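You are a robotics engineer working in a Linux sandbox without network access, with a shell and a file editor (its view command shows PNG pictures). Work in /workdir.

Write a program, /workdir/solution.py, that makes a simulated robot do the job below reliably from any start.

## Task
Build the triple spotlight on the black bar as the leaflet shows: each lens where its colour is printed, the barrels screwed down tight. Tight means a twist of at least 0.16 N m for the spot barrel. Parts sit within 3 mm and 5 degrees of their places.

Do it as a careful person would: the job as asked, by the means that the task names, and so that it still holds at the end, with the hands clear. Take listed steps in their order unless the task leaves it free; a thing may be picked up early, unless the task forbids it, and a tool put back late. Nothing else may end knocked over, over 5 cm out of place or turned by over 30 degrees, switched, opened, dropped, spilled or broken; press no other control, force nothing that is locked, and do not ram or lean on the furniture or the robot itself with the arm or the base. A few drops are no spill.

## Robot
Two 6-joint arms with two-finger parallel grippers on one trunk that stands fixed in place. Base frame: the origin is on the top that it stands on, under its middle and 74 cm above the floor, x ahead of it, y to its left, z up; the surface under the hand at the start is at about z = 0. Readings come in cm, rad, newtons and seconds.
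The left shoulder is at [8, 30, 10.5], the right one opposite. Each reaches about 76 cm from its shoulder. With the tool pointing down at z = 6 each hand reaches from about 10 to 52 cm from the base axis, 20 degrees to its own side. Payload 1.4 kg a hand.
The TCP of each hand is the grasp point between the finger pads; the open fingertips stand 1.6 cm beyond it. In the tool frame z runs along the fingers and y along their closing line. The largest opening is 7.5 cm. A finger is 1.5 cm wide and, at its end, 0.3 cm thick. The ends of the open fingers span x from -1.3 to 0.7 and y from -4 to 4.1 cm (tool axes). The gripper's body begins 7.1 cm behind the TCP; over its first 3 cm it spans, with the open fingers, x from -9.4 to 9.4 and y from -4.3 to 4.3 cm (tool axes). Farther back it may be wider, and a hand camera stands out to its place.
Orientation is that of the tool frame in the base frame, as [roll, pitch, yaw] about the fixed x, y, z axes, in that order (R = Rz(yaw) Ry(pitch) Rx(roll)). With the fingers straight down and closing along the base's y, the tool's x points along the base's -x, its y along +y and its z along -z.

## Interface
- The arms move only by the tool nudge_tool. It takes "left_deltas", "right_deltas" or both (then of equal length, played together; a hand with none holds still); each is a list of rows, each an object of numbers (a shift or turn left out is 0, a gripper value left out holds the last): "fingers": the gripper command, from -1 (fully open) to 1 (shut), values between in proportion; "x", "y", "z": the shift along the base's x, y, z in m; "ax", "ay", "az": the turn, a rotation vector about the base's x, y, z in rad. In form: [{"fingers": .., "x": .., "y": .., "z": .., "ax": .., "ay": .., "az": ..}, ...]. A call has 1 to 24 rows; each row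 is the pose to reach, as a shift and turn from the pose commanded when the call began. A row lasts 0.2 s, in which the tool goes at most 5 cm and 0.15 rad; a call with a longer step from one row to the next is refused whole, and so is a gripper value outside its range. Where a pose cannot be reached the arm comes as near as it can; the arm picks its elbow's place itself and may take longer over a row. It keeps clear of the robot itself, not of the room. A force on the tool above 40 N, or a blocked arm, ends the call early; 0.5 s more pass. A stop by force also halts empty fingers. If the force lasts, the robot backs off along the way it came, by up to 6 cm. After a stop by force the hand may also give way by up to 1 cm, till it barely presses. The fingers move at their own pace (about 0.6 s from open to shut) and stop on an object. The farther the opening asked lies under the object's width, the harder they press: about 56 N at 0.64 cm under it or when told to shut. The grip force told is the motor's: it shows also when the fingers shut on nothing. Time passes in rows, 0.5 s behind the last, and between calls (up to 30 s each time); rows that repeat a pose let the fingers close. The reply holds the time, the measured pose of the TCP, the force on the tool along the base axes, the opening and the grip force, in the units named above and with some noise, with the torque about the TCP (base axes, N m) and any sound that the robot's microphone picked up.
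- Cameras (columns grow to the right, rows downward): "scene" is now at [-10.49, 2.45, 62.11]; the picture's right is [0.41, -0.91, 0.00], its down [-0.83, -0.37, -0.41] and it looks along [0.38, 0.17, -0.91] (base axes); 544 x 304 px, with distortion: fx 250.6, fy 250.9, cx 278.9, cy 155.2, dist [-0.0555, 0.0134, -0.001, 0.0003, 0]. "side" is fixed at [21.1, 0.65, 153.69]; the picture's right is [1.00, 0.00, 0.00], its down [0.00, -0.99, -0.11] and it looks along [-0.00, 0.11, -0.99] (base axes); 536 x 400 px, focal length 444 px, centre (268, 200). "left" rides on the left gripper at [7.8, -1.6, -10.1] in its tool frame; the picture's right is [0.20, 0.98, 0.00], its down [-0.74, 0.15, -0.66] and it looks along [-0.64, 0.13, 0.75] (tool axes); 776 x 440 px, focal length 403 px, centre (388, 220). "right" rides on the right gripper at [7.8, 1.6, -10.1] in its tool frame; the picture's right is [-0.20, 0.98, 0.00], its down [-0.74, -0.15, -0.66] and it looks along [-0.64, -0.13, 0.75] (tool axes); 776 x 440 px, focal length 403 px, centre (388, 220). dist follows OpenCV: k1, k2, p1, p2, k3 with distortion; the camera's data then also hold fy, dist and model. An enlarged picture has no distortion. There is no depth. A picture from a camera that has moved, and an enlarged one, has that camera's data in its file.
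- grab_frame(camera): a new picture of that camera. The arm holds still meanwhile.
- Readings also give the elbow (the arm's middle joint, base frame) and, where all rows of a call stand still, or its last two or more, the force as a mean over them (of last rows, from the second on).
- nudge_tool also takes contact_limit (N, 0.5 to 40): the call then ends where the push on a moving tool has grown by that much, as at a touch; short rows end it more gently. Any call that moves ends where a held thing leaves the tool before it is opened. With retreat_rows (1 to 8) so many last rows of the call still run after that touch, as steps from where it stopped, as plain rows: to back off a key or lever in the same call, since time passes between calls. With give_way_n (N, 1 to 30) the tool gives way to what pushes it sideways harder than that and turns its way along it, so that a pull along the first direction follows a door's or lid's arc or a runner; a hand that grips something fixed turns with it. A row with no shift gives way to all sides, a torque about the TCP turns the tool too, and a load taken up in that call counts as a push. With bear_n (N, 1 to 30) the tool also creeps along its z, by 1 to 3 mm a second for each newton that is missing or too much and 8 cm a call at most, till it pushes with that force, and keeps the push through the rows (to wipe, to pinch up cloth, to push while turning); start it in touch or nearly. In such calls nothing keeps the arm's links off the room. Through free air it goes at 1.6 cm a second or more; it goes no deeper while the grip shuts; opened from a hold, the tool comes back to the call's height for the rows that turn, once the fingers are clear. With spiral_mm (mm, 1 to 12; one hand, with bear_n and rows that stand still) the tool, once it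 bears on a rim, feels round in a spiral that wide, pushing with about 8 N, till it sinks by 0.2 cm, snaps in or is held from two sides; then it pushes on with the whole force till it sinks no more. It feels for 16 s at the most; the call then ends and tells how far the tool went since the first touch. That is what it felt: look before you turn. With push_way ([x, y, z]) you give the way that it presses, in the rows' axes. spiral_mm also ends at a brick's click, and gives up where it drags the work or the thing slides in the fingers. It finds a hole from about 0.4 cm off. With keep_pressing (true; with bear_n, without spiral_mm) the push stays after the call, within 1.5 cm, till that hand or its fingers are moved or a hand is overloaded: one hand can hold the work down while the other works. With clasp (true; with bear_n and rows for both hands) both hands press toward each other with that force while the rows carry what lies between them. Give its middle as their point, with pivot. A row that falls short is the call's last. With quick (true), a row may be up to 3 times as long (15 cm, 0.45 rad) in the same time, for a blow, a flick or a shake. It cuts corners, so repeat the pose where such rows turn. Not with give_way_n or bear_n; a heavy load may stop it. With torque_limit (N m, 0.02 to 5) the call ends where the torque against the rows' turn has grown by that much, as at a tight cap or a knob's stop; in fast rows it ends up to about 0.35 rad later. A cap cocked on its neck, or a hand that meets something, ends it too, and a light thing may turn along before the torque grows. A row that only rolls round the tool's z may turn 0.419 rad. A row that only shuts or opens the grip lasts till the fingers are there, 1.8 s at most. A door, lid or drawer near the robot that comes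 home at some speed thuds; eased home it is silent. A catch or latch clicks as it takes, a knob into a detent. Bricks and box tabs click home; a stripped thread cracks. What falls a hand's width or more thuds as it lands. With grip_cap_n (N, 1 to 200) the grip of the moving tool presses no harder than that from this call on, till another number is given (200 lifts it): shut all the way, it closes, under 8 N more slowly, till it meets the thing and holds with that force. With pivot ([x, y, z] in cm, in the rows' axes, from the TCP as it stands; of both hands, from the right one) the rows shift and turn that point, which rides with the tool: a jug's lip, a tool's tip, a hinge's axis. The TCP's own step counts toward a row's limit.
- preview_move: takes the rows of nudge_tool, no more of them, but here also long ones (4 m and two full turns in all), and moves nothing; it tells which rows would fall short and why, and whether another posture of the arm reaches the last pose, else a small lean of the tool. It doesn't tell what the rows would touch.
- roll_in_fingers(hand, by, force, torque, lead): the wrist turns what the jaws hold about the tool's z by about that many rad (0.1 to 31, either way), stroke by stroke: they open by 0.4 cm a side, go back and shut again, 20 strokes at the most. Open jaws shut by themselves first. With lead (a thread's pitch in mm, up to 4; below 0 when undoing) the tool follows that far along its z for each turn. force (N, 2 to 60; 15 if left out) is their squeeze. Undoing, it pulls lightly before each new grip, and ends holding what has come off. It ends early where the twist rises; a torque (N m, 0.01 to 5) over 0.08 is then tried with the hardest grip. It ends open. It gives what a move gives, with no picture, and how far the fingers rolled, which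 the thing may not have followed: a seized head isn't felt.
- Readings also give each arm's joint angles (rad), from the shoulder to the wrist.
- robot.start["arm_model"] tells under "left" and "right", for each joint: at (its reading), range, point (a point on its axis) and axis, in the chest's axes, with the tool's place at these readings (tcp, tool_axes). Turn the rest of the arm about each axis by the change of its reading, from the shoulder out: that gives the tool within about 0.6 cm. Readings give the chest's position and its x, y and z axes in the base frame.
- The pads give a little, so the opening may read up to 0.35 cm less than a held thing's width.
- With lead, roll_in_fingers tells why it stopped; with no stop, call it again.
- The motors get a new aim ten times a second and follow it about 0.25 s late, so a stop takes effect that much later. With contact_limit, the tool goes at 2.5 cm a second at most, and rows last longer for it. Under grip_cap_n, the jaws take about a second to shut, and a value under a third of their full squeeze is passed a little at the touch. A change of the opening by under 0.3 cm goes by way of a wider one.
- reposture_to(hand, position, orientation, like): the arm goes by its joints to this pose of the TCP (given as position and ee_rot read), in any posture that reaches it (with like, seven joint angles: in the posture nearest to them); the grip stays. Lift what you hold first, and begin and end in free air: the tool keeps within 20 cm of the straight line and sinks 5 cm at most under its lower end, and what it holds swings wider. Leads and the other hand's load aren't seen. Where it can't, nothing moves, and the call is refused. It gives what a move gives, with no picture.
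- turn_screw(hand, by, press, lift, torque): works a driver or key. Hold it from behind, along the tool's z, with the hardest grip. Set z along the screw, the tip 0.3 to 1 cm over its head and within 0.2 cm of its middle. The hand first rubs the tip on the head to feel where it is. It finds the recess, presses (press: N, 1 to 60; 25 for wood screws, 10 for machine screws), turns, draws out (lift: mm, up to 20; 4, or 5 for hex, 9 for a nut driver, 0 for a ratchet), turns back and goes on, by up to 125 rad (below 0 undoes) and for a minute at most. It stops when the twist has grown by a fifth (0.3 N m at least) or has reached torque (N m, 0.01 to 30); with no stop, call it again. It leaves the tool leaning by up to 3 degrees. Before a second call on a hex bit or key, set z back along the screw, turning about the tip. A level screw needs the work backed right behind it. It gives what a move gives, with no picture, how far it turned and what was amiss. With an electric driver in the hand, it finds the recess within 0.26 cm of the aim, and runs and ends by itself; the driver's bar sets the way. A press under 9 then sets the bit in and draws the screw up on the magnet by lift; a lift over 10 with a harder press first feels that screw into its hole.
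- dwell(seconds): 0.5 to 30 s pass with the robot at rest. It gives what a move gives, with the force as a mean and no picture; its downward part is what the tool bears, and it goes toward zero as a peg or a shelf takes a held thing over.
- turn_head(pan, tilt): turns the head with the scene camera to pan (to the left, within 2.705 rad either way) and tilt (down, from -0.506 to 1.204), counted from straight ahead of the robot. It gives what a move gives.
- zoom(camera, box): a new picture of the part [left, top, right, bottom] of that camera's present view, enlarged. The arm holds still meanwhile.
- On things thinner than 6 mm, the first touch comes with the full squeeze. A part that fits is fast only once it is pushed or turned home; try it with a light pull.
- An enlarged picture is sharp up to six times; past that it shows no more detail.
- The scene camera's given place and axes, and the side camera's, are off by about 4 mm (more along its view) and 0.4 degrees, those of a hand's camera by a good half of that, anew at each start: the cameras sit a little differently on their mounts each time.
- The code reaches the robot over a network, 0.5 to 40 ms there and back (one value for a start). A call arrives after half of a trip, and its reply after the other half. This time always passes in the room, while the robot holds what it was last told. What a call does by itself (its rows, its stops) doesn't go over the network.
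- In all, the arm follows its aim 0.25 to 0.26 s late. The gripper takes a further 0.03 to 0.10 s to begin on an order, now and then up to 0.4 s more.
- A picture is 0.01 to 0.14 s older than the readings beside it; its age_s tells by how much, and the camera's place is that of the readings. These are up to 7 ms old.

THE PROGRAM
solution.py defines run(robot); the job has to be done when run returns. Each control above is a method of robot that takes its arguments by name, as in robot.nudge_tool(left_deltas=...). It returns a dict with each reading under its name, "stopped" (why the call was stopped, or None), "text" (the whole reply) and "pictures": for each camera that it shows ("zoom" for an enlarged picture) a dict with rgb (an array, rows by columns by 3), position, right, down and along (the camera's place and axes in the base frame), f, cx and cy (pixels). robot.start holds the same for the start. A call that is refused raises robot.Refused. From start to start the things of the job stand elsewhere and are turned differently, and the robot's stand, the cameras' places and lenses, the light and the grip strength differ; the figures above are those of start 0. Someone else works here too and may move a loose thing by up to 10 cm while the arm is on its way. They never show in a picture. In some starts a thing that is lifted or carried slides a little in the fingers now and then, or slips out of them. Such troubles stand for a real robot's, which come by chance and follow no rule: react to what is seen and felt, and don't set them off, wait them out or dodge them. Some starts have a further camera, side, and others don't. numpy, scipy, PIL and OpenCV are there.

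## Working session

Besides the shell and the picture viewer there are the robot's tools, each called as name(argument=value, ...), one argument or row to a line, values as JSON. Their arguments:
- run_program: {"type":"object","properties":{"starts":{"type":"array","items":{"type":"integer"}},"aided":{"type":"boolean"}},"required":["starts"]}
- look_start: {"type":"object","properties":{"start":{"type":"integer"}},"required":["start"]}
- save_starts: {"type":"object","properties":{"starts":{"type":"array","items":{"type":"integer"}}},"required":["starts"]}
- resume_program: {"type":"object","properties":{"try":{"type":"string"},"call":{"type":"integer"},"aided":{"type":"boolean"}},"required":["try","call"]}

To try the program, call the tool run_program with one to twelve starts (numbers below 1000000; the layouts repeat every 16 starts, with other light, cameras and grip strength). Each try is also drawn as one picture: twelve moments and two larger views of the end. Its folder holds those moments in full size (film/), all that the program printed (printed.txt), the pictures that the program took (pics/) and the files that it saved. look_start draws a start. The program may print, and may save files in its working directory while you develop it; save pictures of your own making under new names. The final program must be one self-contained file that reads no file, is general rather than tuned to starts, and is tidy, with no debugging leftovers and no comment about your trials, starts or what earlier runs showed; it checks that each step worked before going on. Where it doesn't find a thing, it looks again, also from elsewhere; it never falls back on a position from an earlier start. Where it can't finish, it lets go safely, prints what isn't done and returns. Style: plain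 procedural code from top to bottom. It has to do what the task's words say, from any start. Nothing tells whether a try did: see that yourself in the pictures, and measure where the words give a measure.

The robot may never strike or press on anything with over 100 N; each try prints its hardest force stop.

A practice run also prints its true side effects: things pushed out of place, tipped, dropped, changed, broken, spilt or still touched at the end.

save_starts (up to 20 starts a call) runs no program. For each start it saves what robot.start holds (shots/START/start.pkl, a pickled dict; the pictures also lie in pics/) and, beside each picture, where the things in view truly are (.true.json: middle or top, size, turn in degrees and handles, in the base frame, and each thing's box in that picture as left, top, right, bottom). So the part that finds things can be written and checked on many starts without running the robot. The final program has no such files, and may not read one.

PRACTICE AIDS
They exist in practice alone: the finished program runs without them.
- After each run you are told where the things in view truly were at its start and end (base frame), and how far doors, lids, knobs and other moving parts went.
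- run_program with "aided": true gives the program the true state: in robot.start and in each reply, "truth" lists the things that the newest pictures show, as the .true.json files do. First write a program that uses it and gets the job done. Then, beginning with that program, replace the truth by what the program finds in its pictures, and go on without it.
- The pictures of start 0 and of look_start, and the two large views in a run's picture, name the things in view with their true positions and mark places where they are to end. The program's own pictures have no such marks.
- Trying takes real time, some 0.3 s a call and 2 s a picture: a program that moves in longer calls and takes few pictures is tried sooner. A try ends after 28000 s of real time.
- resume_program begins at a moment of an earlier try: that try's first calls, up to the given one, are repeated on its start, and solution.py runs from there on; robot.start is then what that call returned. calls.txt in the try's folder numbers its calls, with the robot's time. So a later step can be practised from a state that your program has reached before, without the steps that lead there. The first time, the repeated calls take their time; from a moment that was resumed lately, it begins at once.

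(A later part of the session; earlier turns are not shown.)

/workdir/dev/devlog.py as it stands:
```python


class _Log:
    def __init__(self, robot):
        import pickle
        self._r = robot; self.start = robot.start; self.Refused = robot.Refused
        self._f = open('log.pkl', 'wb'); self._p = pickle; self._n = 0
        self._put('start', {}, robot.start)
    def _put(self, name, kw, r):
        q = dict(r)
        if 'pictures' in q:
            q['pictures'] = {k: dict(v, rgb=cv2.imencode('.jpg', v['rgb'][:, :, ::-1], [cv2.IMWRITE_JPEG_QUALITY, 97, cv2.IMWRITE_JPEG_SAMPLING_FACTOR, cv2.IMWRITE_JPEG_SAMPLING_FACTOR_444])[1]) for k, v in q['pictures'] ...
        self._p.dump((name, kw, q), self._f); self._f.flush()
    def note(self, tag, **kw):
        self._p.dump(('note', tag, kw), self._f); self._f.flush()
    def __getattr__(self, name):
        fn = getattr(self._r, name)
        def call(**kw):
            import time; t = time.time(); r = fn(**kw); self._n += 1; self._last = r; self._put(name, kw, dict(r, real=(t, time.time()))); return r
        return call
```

View /tmp/m.png

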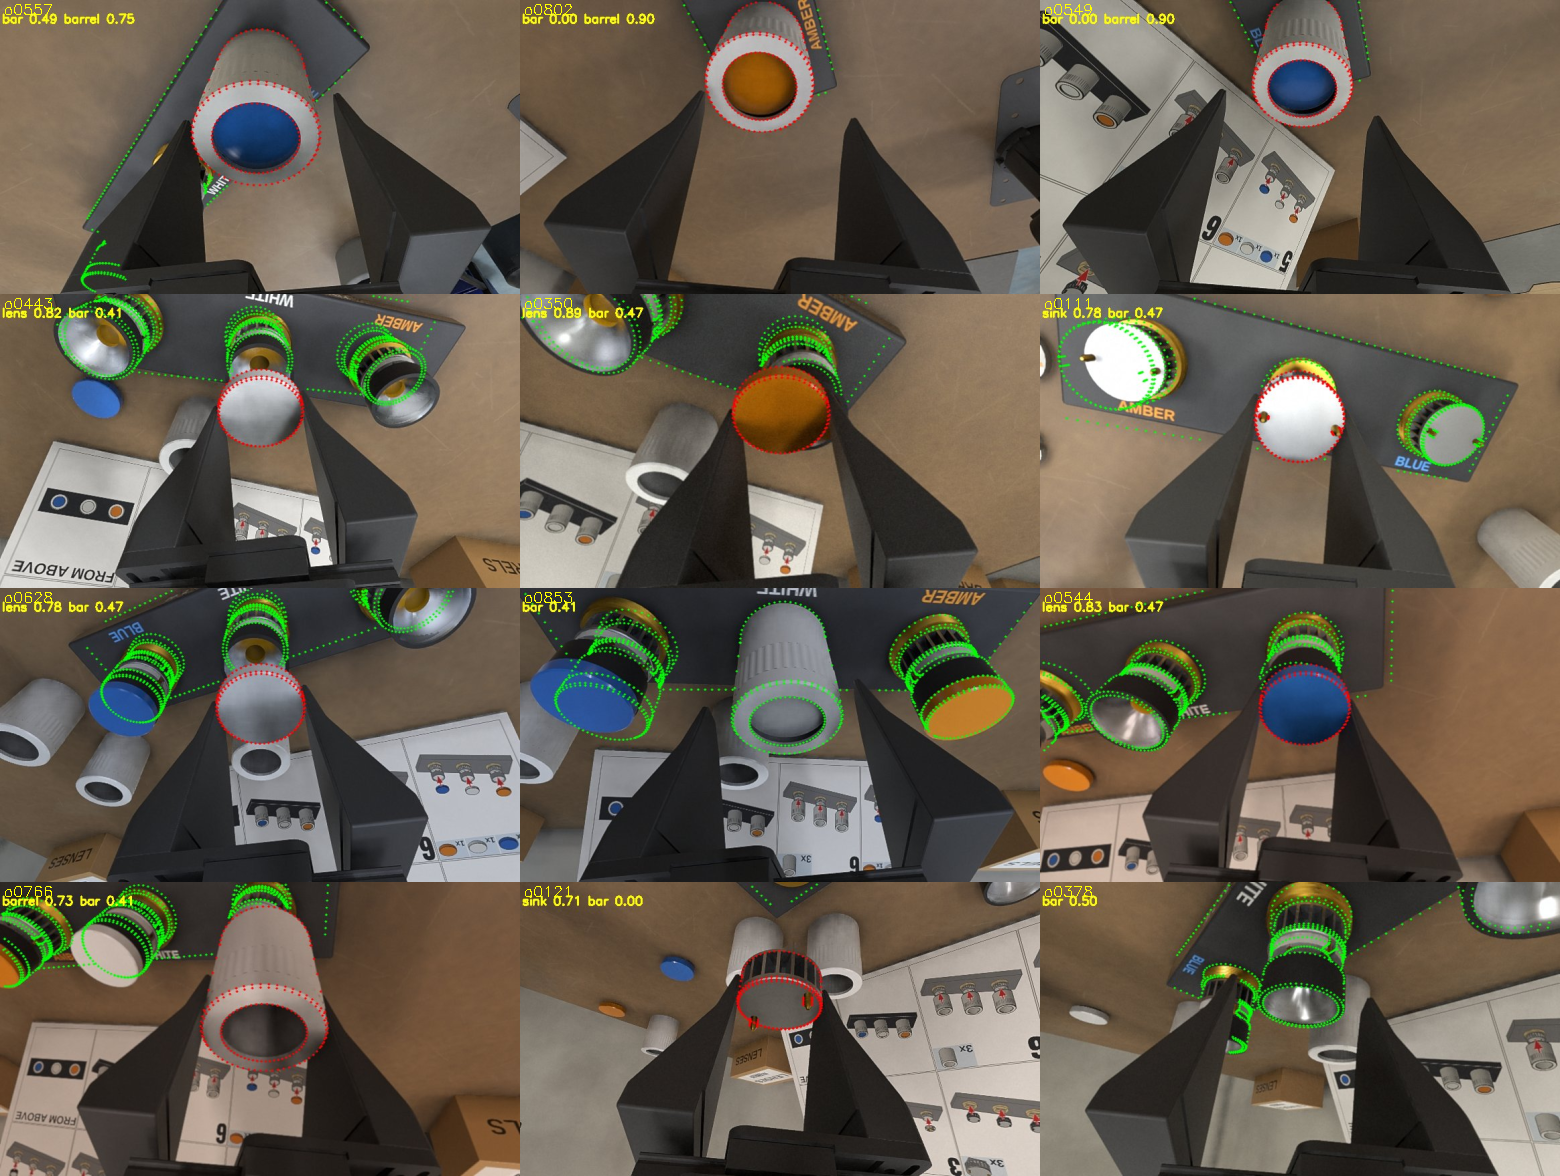

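```bash
cd /workdir; ls; wc -l src/*.py dev/*.py; cat build.sh; cat src/10_head.py src/20_geom.py
```

```text
build.sh
dev
mont.py
pics
runs
shots
solution.py
src
start0
    88 src/10_head.py
   116 src/20_geom.py
   266 src/30_track.py
   141 src/35_find.py
   202 src/40_move.py
   223 src/50_plan.py
   119 src/60_map.py
   317 src/70_handle.py
    98 src/80_run.py
    17 dev/a1.py
    37 dev/a2.py
    32 dev/a3.py
    21 dev/a4.py
    22 dev/a5.py
    28 dev/arm.py
    26 dev/base.py
    43 dev/det.py
    20 dev/devlog.py
    88 dev/dims.py
    34 dev/dims2.py
    25 dev/e1.py
    19 dev/e2.py
    18 dev/e3.py
    30 dev/e4.py
    33 dev/e5.py
    43 dev/fing.py
    29 dev/kin.py
    11 dev/m1.py
    19 dev/sv.py
    12 dev/t1.py
    23 dev/t2.py
    19 dev/t3.py
    13 dev/t4.py
    28 dev/t5.py
    12 dev/t6.py
    23 dev/t7.py
    22 dev/t8.py
    19 dev/t8b.py
    64 dev/trace.py
    41 dev/trk.py
    37 dev/vis.py
   113 dev/x1.py
   135 dev/x2.py
   146 dev/x3.py
   149 dev/x4.py
    20 dev/x5.py
    43 dev/x6.py
  3084 total
#!/bin/bash
cd /workdir
if [ "$1" = final ]; then cat src/*.py > solution.py; else cat src/*.py dev/devlog.py dev/trace.py $@ > solution.py; fi
python3 -c "import ast;ast.parse(open('/workdir/solution.py').read())" && wc -l solution.py
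"""Builds the triple spotlight: heat sinks, LED modules, reflector cups, lenses, barrels.

The head camera maps the table. Each grasp and each insertion is then steered by the hand's
camera, which fits edge models of the parts, and is checked by another look afterwards.
Lengths are in cm, angles in rad, poses are 4 x 4 matrices in the base frame.
"""
import itertools
from collections import Counter

import cv2
import numpy as np
from scipy import ndimage
from scipy.spatial.transform import Rotation

HANDS = ("left", "right")
UP = np.array([0.0, 0.0, 1.0])

# The arm: joint ranges, and how far friction keeps each joint behind its command.
LOW = np.array([-2.58, -1.536, 0.035, -1.536, -1.536, -2.06])
HIGH = np.array([2.58, 2.06, 3.054, 1.536, 1.536, 2.06])
LAG_RISING = np.array([0.0087, 0.017, 0.018, 0.024, 0.018, 0.014])
LAG_FALLING = np.array([0.0087, 0.026, 0.018, 0.024, 0.018, 0.014])
READING_SIGNS = {"left": np.array([-1, 1, 1, 1, -1, -1]), "right": np.ones(6)}
WRIST_TO_TCP = np.array([4.4, 0.0, 16.63])

# A finger's outline in the tool frame: x, distance outward from the pad, z.
FINGER_INNER = np.array([[0.6, 0, 1.48], [-0.51, 0, 1.48], [-1.73, 0, 0.13], [-4.99, 0.23, -3.4]])
FINGER_OUTER = np.array([[0.6, 0.26, 1.48], [0.6, 0.75, -1.24], [0.6, 2.15, -4.6]])

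# The parts, each in a frame at the middle of its underside.
# solids: cylinders (radius, bottom, top); rings: circular edges (radius, height); face: the clearest of them;
# tip: height of the fingertips in the grasp; seat: its height when fitted; depth: how far it slides in.
PARTS = {
    "sink": dict(solids=[(2.1, 1.0, 2.8)], rings=[(2.04, 2.8), (2.1, 2.74), (2.1, 2.6), (2.1, 1.0)],
                 face=(2.08, 2.8), tip=1.45, seat=2.4, depth=1.0),
    "led": dict(solids=[(2.0, 0.0, 0.6), (1.35, 0.6, 1.2)],
                rings=[(2.0, 0.6), (2.0, 0.0), (1.35, 0.6), (1.35, 1.2), (1.04, 1.2)],
                face=(2.0, 0.6), tip=0.14, seat=5.2, depth=0.8),
    "cup": dict(solids=[(2.2, 0.5, 2.3)], rings=[(1.96, 2.3), (2.2, 2.3), (2.2, 0.5)],
                face=(2.1, 2.3), tip=1.0, seat=5.9, depth=0.5),
    "lens": dict(solids=[(2.2, 0.4, 1.2)], rings=[(2.12, 1.2), (2.2, 1.115), (2.2, 0.4)],
                 face=(2.17, 1.15), tip=0.56, seat=7.8, depth=0.4),
    "barrel": dict(solids=[(2.8, 0.0, 7.0)], rings=[(1.9, 7.0), (2.72, 7.0), (2.8, 6.9), (2.8, 0.0)],
                   face=(1.93, 7.0), tip=4.2, seat=2.4, depth=6.6),
}
KEYED = ("sink", "led")
SEATS = (-10.0, 0.0, 10.0)
PIN_OFFSET, PIN_RADIUS = 1.7, 0.2
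NOTCH_HALF_WIDTH, NOTCH_ROOT = 0.26, 1.45
BAR_HALF_LENGTH, BAR_HALF_WIDTH, BAR_TOP = 15.4, 4.2, 2.4
COLLAR_RADIUS, COLLAR_TOP, POCKET = 2.33, 3.4, (1.54, 1.04)

# How the parts look along circles (radius, height[, half of the arc that faces the camera]): the ranges of
# warmth and lightness, compared with the table's, of the lightness's spread and of its deepest dip.
GREY, EVEN = (-0.75, -0.18), (0.0, 0.09)
LOOKS = {
    ("sink", None): {(0.6, 2.8): dict(warmth=GREY, lightness=(-0.05, 9), spread=EVEN),
                     (1.2, 2.8): dict(spread=EVEN), (1.7, 3.1): dict(warmth=GREY, dip=(0.25, 9))},
    ("led", None): {(0.4, 0.7): dict(warmth=(0.3, 9)), (1.2, 1.2): dict(warmth=GREY, lightness=(0.4, 9)),
                    (1.7, 0.6): dict(warmth=GREY, lightness=(0.35, 9))},
    ("cup", None): {(1.3, 2.3): dict(warmth=GREY, lightness=(-0.6, 0.7), spread=(0.11, 9)),
                    (2.08, 2.3): dict(warmth=(-0.75, -0.1), lightness=(-9, 0.05)),
                    (2.2, 1.4, 1.0): dict(lightness=(-9, -0.2))},
    ("lens", "amber"): {(r, 1.2): dict(warmth=(0.45, 9), lightness=(-0.3, 9), dip=(0, 0.5)) for r in (0.6, 1.7)},
    ("lens", "white"): {(r, 1.2): dict(warmth=GREY, lightness=(0.45, 9), dip=(0, 0.2)) for r in (0.6, 1.2, 1.7)},
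    ("lens", "blue"): {(r, 1.2): dict(warmth=(-9, -1.0), spread=(0, 0.2)) for r in (0.6, 1.7)},
    ("barrel", None): {(1.2, 7.0): dict(warmth=(-0.75, 0.1), lightness=(-9, 0.3)),
                       (2.36, 7.0): dict(warmth=GREY, lightness=(0.5, 9), spread=(0, 0.15)),
                       (2.8, 5.0, 1.0): dict(warmth=GREY, lightness=(0.0, 9))},
}
MAP_LOW, MAP_HIGH = np.array([-20.0, -85.0]), np.array([85.0, 85.0])

# The grasps to choose from, and the least share of a model's edges that a picture has to confirm.
TILTS = np.array([0.0, 0.1, 0.2, 0.3, 0.45, 0.6, -0.2, -0.35, -0.5, -0.65])
HEADINGS = np.arange(48) * np.pi / 24
CONFIRMED = 0.5

# Grips in N: the light one slips on a barrel that has come down. Twists in N m, as read with the wrist's friction.
FIRM_GRIP, LIGHT_GRIP = 25, 12
SNUG_TWIST, TIGHT_TWIST = 0.17, 0.4

# Where a hand looks for what the head cannot see: the arm's swing and reach, and the hand's turn.
LOOKOUTS = ((0.7, 16, 1.6), (0.55, 30, 1.2), (0.0, 22, 0.0), (-0.7, 20, -1.4), (0.7, 24, 0.0), (-0.7, 24, 0.0),
            (-0.5, 34, -1.4), (-0.5, 34, 1.4))

ARMS = {}


# ---------------------------------------------------------------- geometry

def turn(vector):
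    return cv2.Rodrigues(np.array(vector, float))[0]


def turn_vector(matrix):
    return Rotation.from_matrix(matrix[:3, :3]).as_rotvec()


def pose(position=(0, 0, 0), rotation=np.eye(3)):
    matrix = np.eye(4)
    matrix[:3, :3], matrix[:3, 3] = rotation, position
    return matrix


def upright(position, yaw=0.0):
    return pose(position, turn([0, 0, yaw]))


def inverse(matrix):
    return np.linalg.inv(matrix)


def carry(matrix, points):
    return np.asarray(points, float) @ matrix[:3, :3].T + matrix[:3, 3]


def raised(matrix, height):
    return pose(UP * height) @ matrix


def about(point, rotation):
    return pose(point - rotation @ point, rotation)


def yaw_of(matrix):
    return np.arctan2(matrix[1, 0] - matrix[0, 1], matrix[0, 0] + matrix[1, 1])


def lean_of(matrix):
    return np.arccos(np.clip(matrix[2, 2], -1, 1))


def wrapped(angle, period=2 * np.pi):
    return (angle + period / 2) % period - period / 2


def unit(vectors):
    return vectors / np.maximum(np.linalg.norm(vectors, axis=-1, keepdims=True), 1e-9)


def read_pose(hand, joints):
    """Forward kinematics: the tool's pose as the robot reads it."""
    rotation = turn([0, 0, joints[0]])
    position = ARMS[hand]["shoulder"] + rotation @ [2.0, 0, 0]
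    for angle, link in zip(joints[1:4], ([0, 0, 26.4], [-6.0, 0, 24.5], [0, 0, 7.4])):
        rotation = rotation @ turn([0, angle, 0])
        position = position + rotation @ link
    rotation = rotation @ turn([joints[4], 0, 0]) @ turn([0, 0, joints[5]])
    return pose(position + rotation @ WRIST_TO_TCP, rotation)


def read_joints(hand, tool):
    """Inverse kinematics of a pose as read, elbow up; None where the arm is too short."""
    wrist = carry(tool, -WRIST_TO_TCP) - ARMS[hand]["shoulder"]
    swing = np.arctan2(wrist[1], wrist[0])
    local = turn([0, 0, -swing]) @ tool[:3, :3]
    pitch = np.arctan2(local[0, 2], local[2, 2]) % (2 * np.pi)
    out = np.hypot(wrist[0], wrist[1]) - 2.0 - 7.4 * np.sin(pitch)
    high = wrist[2] - 7.4 * np.cos(pitch)
    upper, fore = 26.4, np.hypot(6.0, 24.5)
    cosine = (out ** 2 + high ** 2 - upper ** 2 - fore ** 2) / (2 * upper * fore)
    if abs(cosine) > 0.99:
        return None
    bend = np.arccos(cosine)
    shoulder = np.arctan2(out, high) - np.arctan2(fore * np.sin(bend), upper + fore * cosine)
    elbow = bend + np.arctan2(6.0, 24.5)
    return np.array([swing, shoulder, elbow, pitch - shoulder - elbow,
                     -np.arcsin(np.clip(local[1, 2], -1, 1)), np.arctan2(local[1, 0], local[1, 1])])


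def slant_at(hand, position):
    """The turn from the tool as read to the true tool; it swings round with the arm."""
    return turn(turn([0, 0, bearing(hand, position)]) @ ARMS[hand]["slant"])


def tool_pose(hand, joints):
    """The tool's true pose, as far as the camera has shown it."""
    tool = read_pose(hand, joints)
    return pose(tool[:3, 3] + UP * ARMS[hand]["rise"], slant_at(hand, tool[:3, 3]) @ tool[:3, :3])


def joints_for(hand, tool):
    return read_joints(hand, pose(tool[:3, 3] - UP * ARMS[hand]["rise"], slant_at(hand, tool[:3, 3]).T @ tool[:3, :3]))


def joint_room(joints):
    """How far the joints are from the nearest end of their ranges."""
    return -1.0 if joints is None else min((joints - LOW).min(), (HIGH - joints).min())


def tool_now(hand):
    return tool_pose(hand, ARMS[hand]["read"])


def pointing(heading, tilt=0.0):
    """Fingers down, their camera looking toward the heading, and leaning that way by the tilt."""
    return turn([0, 0, heading]) @ turn([0, -tilt, 0]) @ np.diag([-1.0, 1.0, -1.0])


def bearing(hand, point):
    offset = point[:2] - ARMS[hand]["shoulder"][:2]
    return np.arctan2(offset[1], offset[0])
```

```bash
cd /workdir; cat src/30_track.py src/35_find.py
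```

```text
# ---------------------------------------------------------------- edge models and their fit to a picture

def circle(radius, height, centre=0.0, count=56):
    """An edge is an array of rows: a point and the direction of the edge there."""
    angle = (np.arange(count) + 0.5) * 2 * np.pi / count
    cos, sin = np.cos(angle), np.sin(angle)
    return np.c_[centre + radius * cos, radius * sin, np.full(count, height), -sin, cos, 0 * cos]


def segment(start, end, count):
    start, end = np.array(start, float), np.array(end, float)
    share = np.linspace(0.1, 0.9, count)[:, None]
    return np.c_[start + share * (end - start), np.tile(unit(end - start), (count, 1))]


def flanks(radius, bottom, top, eye, centre=0.0, count=5):
    """The two straight outlines of a standing cylinder."""
    toward = np.arctan2(eye[1], eye[0] - centre)
    spread = np.arccos(min(1.0, radius / np.hypot(eye[1], eye[0] - centre)))
    feet = [(centre + radius * np.cos(a), radius * np.sin(a)) for a in (toward - spread, toward + spread)]
    return np.vstack([segment((x, y, bottom), (x, y, top), count) for x, y in feet])


def keyed_edges(kind, eye):
    """The edges that show how a part is turned: a sink's pins, an LED's notches."""
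    edges = []
    for side in (-1, 1):
        if kind == "sink":
            edges.append(flanks(PIN_RADIUS, 2.8, 3.35, eye, side * PIN_OFFSET, 6))
        if kind == "led":
            root, rim = side * NOTCH_ROOT, side * 1.98
            edges.append(segment((root, -NOTCH_HALF_WIDTH, 0.6), (root, NOTCH_HALF_WIDTH, 0.6), 4))
            for y in (-NOTCH_HALF_WIDTH, NOTCH_HALF_WIDTH):
                edges += [segment((root, y, 0.6), (rim, y, 0.6), 6), segment((rim, y, 0), (rim, y, 0.6), 4)]
    return edges


def bar_edges(eye):
    edges = []
    for x in SEATS:
        edges += [circle(COLLAR_RADIUS, COLLAR_TOP, x, 40), circle(2.42, BAR_TOP, x, 40)]
        corners = [(x + i * POCKET[0], j * POCKET[1], COLLAR_TOP) for i, j in ((1, 1), (-1, 1), (-1, -1), (1, -1))]
        edges += [segment(a, b, 7) for a, b in zip(corners, corners[1:] + corners[:1])]
    for side in (-1, 1):
        y, x = side * BAR_HALF_WIDTH, side * BAR_HALF_LENGTH
        height = 0.0 if side * eye[1] > 6 else BAR_TOP - 0.1
        edges.append(segment((-17, y, height), (17, y, height), 50))
        height = 0.0 if side * eye[0] > 17 else BAR_TOP - 0.1
        edges.append(segment((x, -4, height), (x, 4, height), 12))
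    return edges


def edges_of(kind, eye):
    if kind == "bar":
        return np.vstack(bar_edges(eye))
    rings = np.vstack([circle(radius, height) for radius, height in PARTS[kind]["rings"]])
    if kind == "led":
        rings = rings[(np.abs(rings[:, 1]) > NOTCH_HALF_WIDTH + 0.05) | (np.abs(rings[:, 0]) < 1.5)]
    return np.vstack([rings] + [flanks(*solid, eye) for solid in PARTS[kind]["solids"]] + keyed_edges(kind, eye))


def solids_of(kind, placed):
    if kind == "bar":
        return [(placed @ pose((x, 0, 0)), COLLAR_RADIUS, BAR_TOP, COLLAR_TOP) for x in SEATS]
    return [(placed, *solid) for solid in PARTS[kind]["solids"]]


def hidden(points, eye, solids, margin):
    """Which points lie behind one of the cylinders, these being grown by the margin."""
    result = np.zeros(len(points), bool)
    for placed, radius, bottom, top in solids:
        start = carry(inverse(placed), points)
        ray = carry(inverse(placed), eye) - start
        ends = (np.array([[bottom - margin], [top + margin]]) - start[:, 2]) / ray[:, 2]
        first, last = np.maximum(ends.min(0), 0), np.minimum(ends.max(0), 1)
        nearest = -(start[:, :2] * ray[:, :2]).sum(1) / np.maximum((ray[:, :2] ** 2).sum(1), 1e-9)
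        closest = start[:, :2] + np.clip(nearest, first, np.maximum(first, last))[:, None] * ray[:, :2]
        result |= (first < last) & (np.linalg.norm(closest, axis=1) < radius + margin)
    return result


def project(view, points):
    local = carry(inverse(view["pose"]), points)
    return local[..., :2] / np.maximum(local[..., 2:], 0.5) * view["f"] + view["centre"]


def sample(image, pixels):
    pixels = np.clip(pixels - 0.5, -1e4, 1e4).astype(np.float32)
    return cv2.remap(image, pixels[..., 0], pixels[..., 1], cv2.INTER_LINEAR, borderMode=cv2.BORDER_REPLICATE)


def in_frame(view, pixels, border=3):
    return ((pixels > border) & (pixels < np.array(view["rgb"].shape[1::-1]) - border)).all(-1)


def finger_points(width, side):
    outline = np.vstack([FINGER_INNER, [[-8.5, 0.3, -6.5], [-8.5, 3.0, -6.5]], FINGER_OUTER, [[0.6, 0, -6.5]]])
    return (outline + [0, width / 2, 0]) * [1, side, 1]


def behind_fingers(view, points):
    result = np.zeros(len(points), bool)
    if "tool" not in view:
        return result
    pixels = project(view, points)
    across = carry(inverse(view["tool"]), points)[:, 1]
    for side in (-1, 1):
        hull = cv2.convexHull(project(view, carry(view["tool"], finger_points(view["width"], side))).astype(np.float32))
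        for index in np.flatnonzero(side * across > view["width"] / 2 + 0.15):
            result[index] |= cv2.pointPolygonTest(hull, tuple(pixels[index].tolist()), True) > -view["f"] * 0.01
    return result


def visible_edges(view, group, placed, blockers=()):
    """The edges in view, in the base frame, of a rigid group of (kind, pose within the group)."""
    eye = view["pose"][:3, 3]
    edges, own = [], []
    for kind, local in group:
        member = placed @ local
        rows = finger_edges(view["width"]) if kind == "fingers" else edges_of(kind, carry(inverse(member), eye))
        edges.append(np.c_[carry(member, rows[:, :3]), rows[:, 3:] @ member[:3, :3].T])
        own += [] if kind == "fingers" else solids_of(kind, member)
    edges = np.vstack(edges)
    others = [solid for kind, member in blockers for solid in solids_of(kind, member)]
    points = edges[:, :3]
    unseen = hidden(points, eye, own, -0.04) | hidden(points, eye, others, 0.12) | behind_fingers(view, points)
    return edges[~unseen & in_frame(view, project(view, points))]


def finger_edges(width):
    edges = []
    for side, outline in itertools.product((-1, 1), (FINGER_INNER, FINGER_OUTER)):
        corners = (outline + [0, width / 2, 0]) * [1, side, 1]
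        edges += [segment(a, b, 14) for a, b in zip(corners, corners[1:])]
    return np.vstack(edges)


def edge_pixels(view, edges):
    """Where the edges lie in the picture, and their unit normals there."""
    pixels = project(view, edges[:, :3])
    along = unit(project(view, edges[:, :3] + 0.01 * edges[:, 3:]) - pixels)
    return pixels, np.c_[along[:, 1], -along[:, 0]]


def direction_field(rgb, blur):
    """Per pixel, the direction of the edge as a doubled angle, its length near 1 on a clear edge."""
    image = cv2.GaussianBlur(np.sqrt(rgb.astype(np.float32)), (0, 0), blur)
    dx, dy = cv2.Sobel(image, -1, 1, 0) * blur / 8, cv2.Sobel(image, -1, 0, 1) * blur / 8
    strength = np.sqrt((dx * dx + dy * dy).sum(2))
    field = np.dstack([(dx * dx - dy * dy).sum(2), 2 * (dx * dy).sum(2)])
    return field / ((strength + 1e-6) * (strength + 0.35))[..., None]


def agreement(field, pixels, normals):
    values = sample(field, pixels)
    return (values[..., 0] * (normals[:, 0] ** 2 - normals[:, 1] ** 2)
            + values[..., 1] * 2 * normals[:, 0] * normals[:, 1]).mean(-1)


def pixels_per_cm(view, point):
    return view["f"] / max(carry(inverse(view["pose"]), point)[2], 1.0)


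def best_move(view, edges, moves, step):
    """Of many small rigid moves, the one after which the edges agree best with the picture."""
    edges = edges[::len(edges) // 160 + 1]
    field = direction_field(view["rgb"], max(1.0, 0.7 * step * pixels_per_cm(view, edges[:, :3].mean(0))))
    normals = edge_pixels(view, edges)[1]
    scores = []
    for some in np.array_split(moves, len(moves) // 2000 + 1):
        points = edges[:, :3] @ some[:, :3, :3].transpose(0, 2, 1) + some[:, None, :3, 3]
        scores.append(agreement(field, project(view, points), normals))
    return moves[np.concatenate(scores).argmax()]


def search_shift(view, edges, reach, depth_reach):
    """The best shift across and along the line of sight."""
    if len(edges) < 20:
        return np.eye(4)
    sight = unit(edges[:, :3].mean(0) - view["pose"][:3, 3])
    across = unit(np.cross(sight, view["pose"][:3, 1]))
    step = max(reach / 20, 0.05)
    grid = np.arange(-reach, reach + 1e-6, step)
    depths = np.linspace(-depth_reach, depth_reach, 2 * int(depth_reach / 0.45) + 3)
    shifts = np.stack(np.meshgrid(grid, grid, depths), -1).reshape(-1, 3)
    moves = np.tile(np.eye(4), (len(shifts), 1, 1))
    moves[:, :3, 3] = shifts @ np.array([across, np.cross(sight, across), sight])
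    return best_move(view, edges, moves, step)


def search_turn(view, edges, centre, reach):
    """The best turn about a point."""
    if len(edges) < 20:
        return np.eye(4)
    grid = np.linspace(-reach, reach, 15)
    moves = np.tile(np.eye(4), (len(grid) ** 3, 1, 1))
    moves[:, :3, :3] = Rotation.from_rotvec(np.stack(np.meshgrid(grid, grid, grid), -1).reshape(-1, 3)).as_matrix()
    moves[:, :3, 3] = centre - moves[:, :3, :3] @ centre
    return best_move(view, edges, moves, 1.5 * reach)


def search_yaw(view, kind, placed, reach=np.pi / 2):
    """Turns a sink or an LED to where its pins or notches agree best with the picture."""
    if kind not in KEYED:
        return placed
    eye = view["pose"][:3, 3]
    field = direction_field(view["rgb"], max(1.0, 0.04 * pixels_per_cm(view, placed[:3, 3])))
    options, scores = [placed @ upright((0, 0, 0), yaw) for yaw in np.arange(-reach, reach, 0.025)], []
    for option in options:
        rows = np.vstack(keyed_edges(kind, carry(inverse(option), eye)))
        edges = np.c_[carry(option, rows[:, :3]), rows[:, 3:] @ option[:3, :3].T]
        edges = edges[~hidden(edges[:, :3], eye, solids_of(kind, option), -0.04)]
        pixels, normals = edge_pixels(view, edges)
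        scores.append(agreement(field, pixels[None], normals)[0] * len(edges))
    return options[int(np.argmax(scores))]


def edge_offsets(image, pixels, normals, reach):
    """Along each normal, how far off the likeliest edge lies, and how clear it is."""
    steps = np.arange(-reach - 1, reach + 1.01, 0.5)
    line = pixels[:, None] + steps[None, :, None] * normals[:, None]
    along = np.c_[-normals[:, 1], normals[:, 0]][:, None]
    profile = sum(sample(image, line + k * along) for k in (-1.5, 0, 1.5)) / 3
    slope = np.linalg.norm(profile[:, 2:] - profile[:, :-2], axis=2)
    before, here, after = slope[:, :-2], slope[:, 1:-1], slope[:, 2:]
    score = np.where((here >= after) & (here > before), np.sqrt(here) * np.exp(-(steps[2:-2] / reach) ** 2), 0)
    pick = np.arange(len(pixels)), score.argmax(1)
    curve = np.minimum(before[pick] - 2 * here[pick] + after[pick], -1e-9)
    offsets = steps[2:-2][pick[1]] + np.clip(0.25 * (before[pick] - after[pick]) / curve, -0.5, 0.5)
    return offsets, np.clip(here[pick] / 0.35, 0, 1) ** 2 * (score.max(1) > 0)


def fit_edges(view, group, placed, spread, blockers=(), reach=0.25):
    """Refines the pose of a group. The spread tells how far its place, lean and yaw may be off.

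    Returns the pose and the share of the edges in view that the picture confirms.
    """
    image = cv2.GaussianBlur(np.sqrt(view["rgb"].astype(np.float32)), (0, 0), 1.0)
    edges = visible_edges(view, group, placed, blockers)
    if len(edges) < 20:
        return placed, 0.0
    anchor = carry(inverse(placed), edges[:, :3].mean(0))
    scale = pixels_per_cm(view, carry(placed, anchor))
    stiffness = np.diag(1 / np.array(spread)[[0, 0, 0, 1, 1, 2]] ** 2)
    moved, confirmed = np.zeros(6), 0.0
    for window in np.maximum(np.r_[reach, reach, np.geomspace(reach, 0.04, 8)] * scale, 2.0):
        edges = visible_edges(view, group, placed, blockers)
        if len(edges) < 20:
            return placed, 0.0
        pixels, normals = edge_pixels(view, edges)
        offsets, clarity = edge_offsets(image, pixels, normals, window)
        local = carry(inverse(view["pose"]), edges[:, :3])
        pull = np.c_[normals, -(normals * local[:, :2]).sum(1) / local[:, 2]] * view["f"] / local[:, 2:]
        pull = pull @ view["pose"][:3, :3].T @ placed[:3, :3]
        jacobian = np.c_[pull, np.cross(carry(inverse(placed), edges[:, :3]) - anchor, pull)]
        step, noise = np.zeros(6), max(1.0, 0.025 * scale)
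        for softness in (0.8, 0.5, 0.35, 0.3, 0.3):
            weights = clarity / (1 + ((offsets - jacobian @ step) / (softness * window)) ** 2) ** 2 / noise ** 2
            step = np.linalg.solve(jacobian.T @ (jacobian * weights[:, None]) + stiffness,
                                   jacobian.T @ (weights * offsets) - stiffness @ moved)
        moved += step
        placed = placed @ pose(step[:3]) @ about(anchor, turn(step[3:]))
        confirmed = np.mean((clarity > 0.25) & (np.abs(offsets - jacobian @ step) < 0.6 * window))
    return placed, confirmed


# ---------------------------------------------------------------- finding things in a picture

def ground_points(view, pixels, height):
    """Where the rays through the pixels meet a level plane."""
    rays = np.c_[(pixels - view["centre"]) / view["f"], np.ones(len(pixels))] @ view["pose"][:3, :3].T
    eye = view["pose"][:3, 3]
    return eye + rays * (eye[2] - height) / np.maximum(-rays[:, 2:], 0.3)


def shades(view):
    """Per pixel, how much warmer and how much lighter than the table it is, as logarithms."""
    if "shades" not in view:
        image = np.log(cv2.GaussianBlur(view["rgb"].astype(np.float32), (0, 0), 1.0) + 8)
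        image = np.dstack([image[..., 0] - image[..., 2], image.mean(2)])
        brown = image[::4, ::4][np.abs(image[::4, ::4, 0] - 0.5) < 0.28]
        view["shades"] = (image - (np.median(brown, axis=0) if len(brown) > 200 else [0.5, 4.7])).astype(np.float32)
    return view["shades"]


def level_grid(low, high, step, height):
    x, y = np.meshgrid(np.arange(low[0], high[0], step), np.arange(low[1], high[1], step), indexing="ij")
    return np.dstack([x, y, np.full(x.shape, height)])


def ring_centres(view, radius, height, step=0.15):
    """The places on the table over which a level circle of that size shows, each with its clarity."""
    rows, columns = view["rgb"].shape[:2]
    corners = ground_points(view, np.array([(0, 0), (columns, 0), (0, rows), (columns, rows)], float), height)
    low, high = np.maximum(corners.min(0)[:2], MAP_LOW), np.minimum(corners.max(0)[:2], MAP_HIGH)
    if (high - low).min() < 6:
        return []
    grid = level_grid(low, high, step, height)
    pixels = project(view, grid)
    field = direction_field(sample(view["rgb"], pixels), 1.1) * in_frame(view, pixels)[..., None]
    u, v = np.meshgrid(*[np.arange(-3, 3.01, step)] * 2)
    ring = np.exp(-((np.hypot(u, v) - radius) / step) ** 2)
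    clarity = sum(cv2.filter2D(field[..., k], -1, ring / ring.sum() * wave(2 * np.arctan2(v, u)))
                  for k, wave in enumerate((np.cos, np.sin)))
    peaks = (clarity > 0.42) & (clarity == cv2.dilate(clarity, np.ones((9, 9))))
    return list(zip(grid[peaks] * [1, 1, 0], clarity[peaks]))


def probe(view, centre, radius, height, half_arc=3.06):
    """The shades along a level circle, or along the arc of it that faces the camera."""
    toward = view["pose"][:2, 3] - centre[:2]
    angles = np.arctan2(toward[1], toward[0]) + np.linspace(-half_arc, half_arc, 40)
    points = centre + np.c_[radius * np.cos(angles), radius * np.sin(angles), np.full(40, height)]
    return sample(shades(view), project(view, points)[None])[0]


def looks_like(view, centre, look):
    for place, ranges in look.items():
        warmth, lightness = probe(view, centre, *place).T
        least, lower, middle, upper = np.percentile(lightness, (1, 25, 50, 75))
        measures = dict(warmth=np.median(warmth), lightness=middle, spread=upper - lower, dip=middle - least)
        if not all(low <= measures[name] <= high for name, (low, high) in ranges.items()):
            return False
    return True


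def spot_parts(view):
    """The parts that stand on the table in this picture."""
    things = []
    for kind, part in PARTS.items():
        radius, height = part["face"]
        for centre, clarity in ring_centres(view, radius, height):
            whole = in_frame(view, project(view, centre + UP * height), radius * pixels_per_cm(view, centre))
            if whole and np.mean(np.abs(probe(view, centre, extent(kind)[0] + 1.2, 0.0)[:, 0]) < 0.21) > 0.3:
                things += [dict(kind=kind, colour=colour, pose=upright(centre), clarity=clarity)
                           for (name, colour), look in LOOKS.items() if name == kind and looks_like(view, centre, look)]
    return distinct(things)


def distance(thing, other):
    return np.linalg.norm((thing["pose"] - other["pose"])[:2, 3])


def distinct(things):
    kept = []
    for thing in sorted(things, key=lambda thing: -thing["clarity"]):
        if all(distance(thing, other) > 3.5 for other in kept):
            kept.append(thing)
    return kept


def share_of_views(views, test, height, step):
    """A map of the table: the share of the pictures of each place in which its shade passes the test."""
    grid = level_grid(MAP_LOW, MAP_HIGH, step, height)
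    passed, seen = np.zeros((2, *grid.shape[:2]), np.float32)
    for view in views:
        pixels = project(view, grid)
        passed += test(sample(shades(view), pixels)) & in_frame(view, pixels)
        seen += in_frame(view, pixels)
    return passed / np.maximum(seen, 1)


def spot_bar(views, step=0.5):
    """The pose of a dark oblong of the bar's size that has brass at its seats."""
    dark = share_of_views(views, lambda shade: (shade[..., 0] < -0.2) & (shade[..., 1] < 0), BAR_TOP, step)
    brass = share_of_views(views, lambda shade: shade[..., 0] > 0.3, COLLAR_TOP, step)
    offsets = level_grid((-19, -19), (19.1, 19.1), step, 0.0)
    best = (-np.inf, None)
    for yaw in np.arange(0, np.pi, 0.04):
        x, y, _ = np.abs(offsets @ turn([0, 0, yaw])).transpose(2, 0, 1)
        outside = np.maximum(x - BAR_HALF_LENGTH, y - BAR_HALF_WIDTH)
        from_seat = np.hypot(np.minimum(x, np.abs(x - SEATS[2])), y)
        terms = ((dark, (outside < 0) & (from_seat > 3), 1.0), (dark, np.abs(outside - 1.6) < 1.0, -1.0),
                 (brass, np.abs(from_seat - 2.0) < 0.5, 0.5))
        match = sum(cv2.filter2D(layer, -1, weight * mask / mask.sum()) for layer, mask, weight in terms)
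        if match.max() > best[0]:
            cell = np.array(np.unravel_index(match.argmax(), match.shape))
            best = (match.max(), upright((*(MAP_LOW + step * cell), 0), yaw))
    return best[1]


def printed_warmth(view, bar):
    """For each seat, how much amber (above 0) or blue (below 0) is printed beside it."""
    warmth = []
    for x in SEATS:
        strip = level_grid((-2.4, 2.8), (2.4, 3.95), 0.07, BAR_TOP).reshape(-1, 3)
        points = carry(bar, np.vstack([strip, strip * [1, -1, 1]]) + [x, 0, 0])
        pixels = project(view, points)
        seen = in_frame(view, pixels) & ~hidden(points, view["pose"][:3, 3], solids_of("bar", bar), 0.25)
        shade = sample(shades(view), pixels[None])[0]
        warmth.append(np.mean(seen & (shade[:, 0] > 0.2)) - np.mean(seen & (shade[:, 0] < -0.7)))
    return warmth


def overhang_map(views):
    """For each square cm, how far it lies beyond the bare table: under the leaflet, a carton or past an edge."""
    bare = share_of_views(views, lambda shade: (np.abs(shade + [0.04, 0]) < [0.16, 0.65]).all(-1), 0.0, 1.0) > 0.1
    bare = cv2.morphologyEx(bare.astype(np.uint8), cv2.MORPH_OPEN, np.ones((3, 3)))
    patches = ndimage.label(bare)[0]
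    large = np.bincount(patches.ravel())[patches] > 60
    grid = level_grid(MAP_LOW, MAP_HIGH, 1.0, 0.0)
    robot = (clearances(grid.reshape(-1, 3), np.array(robot_columns(None))) < 2).reshape(bare.shape)
    bare = ndimage.distance_transform_edt(~(bare.astype(bool) & large | robot)) <= 5
    bare = ndimage.distance_transform_edt(ndimage.binary_fill_holes(bare)) > 5
    return (ndimage.distance_transform_edt(~bare) - ndimage.distance_transform_edt(bare)).astype(np.float32)
```

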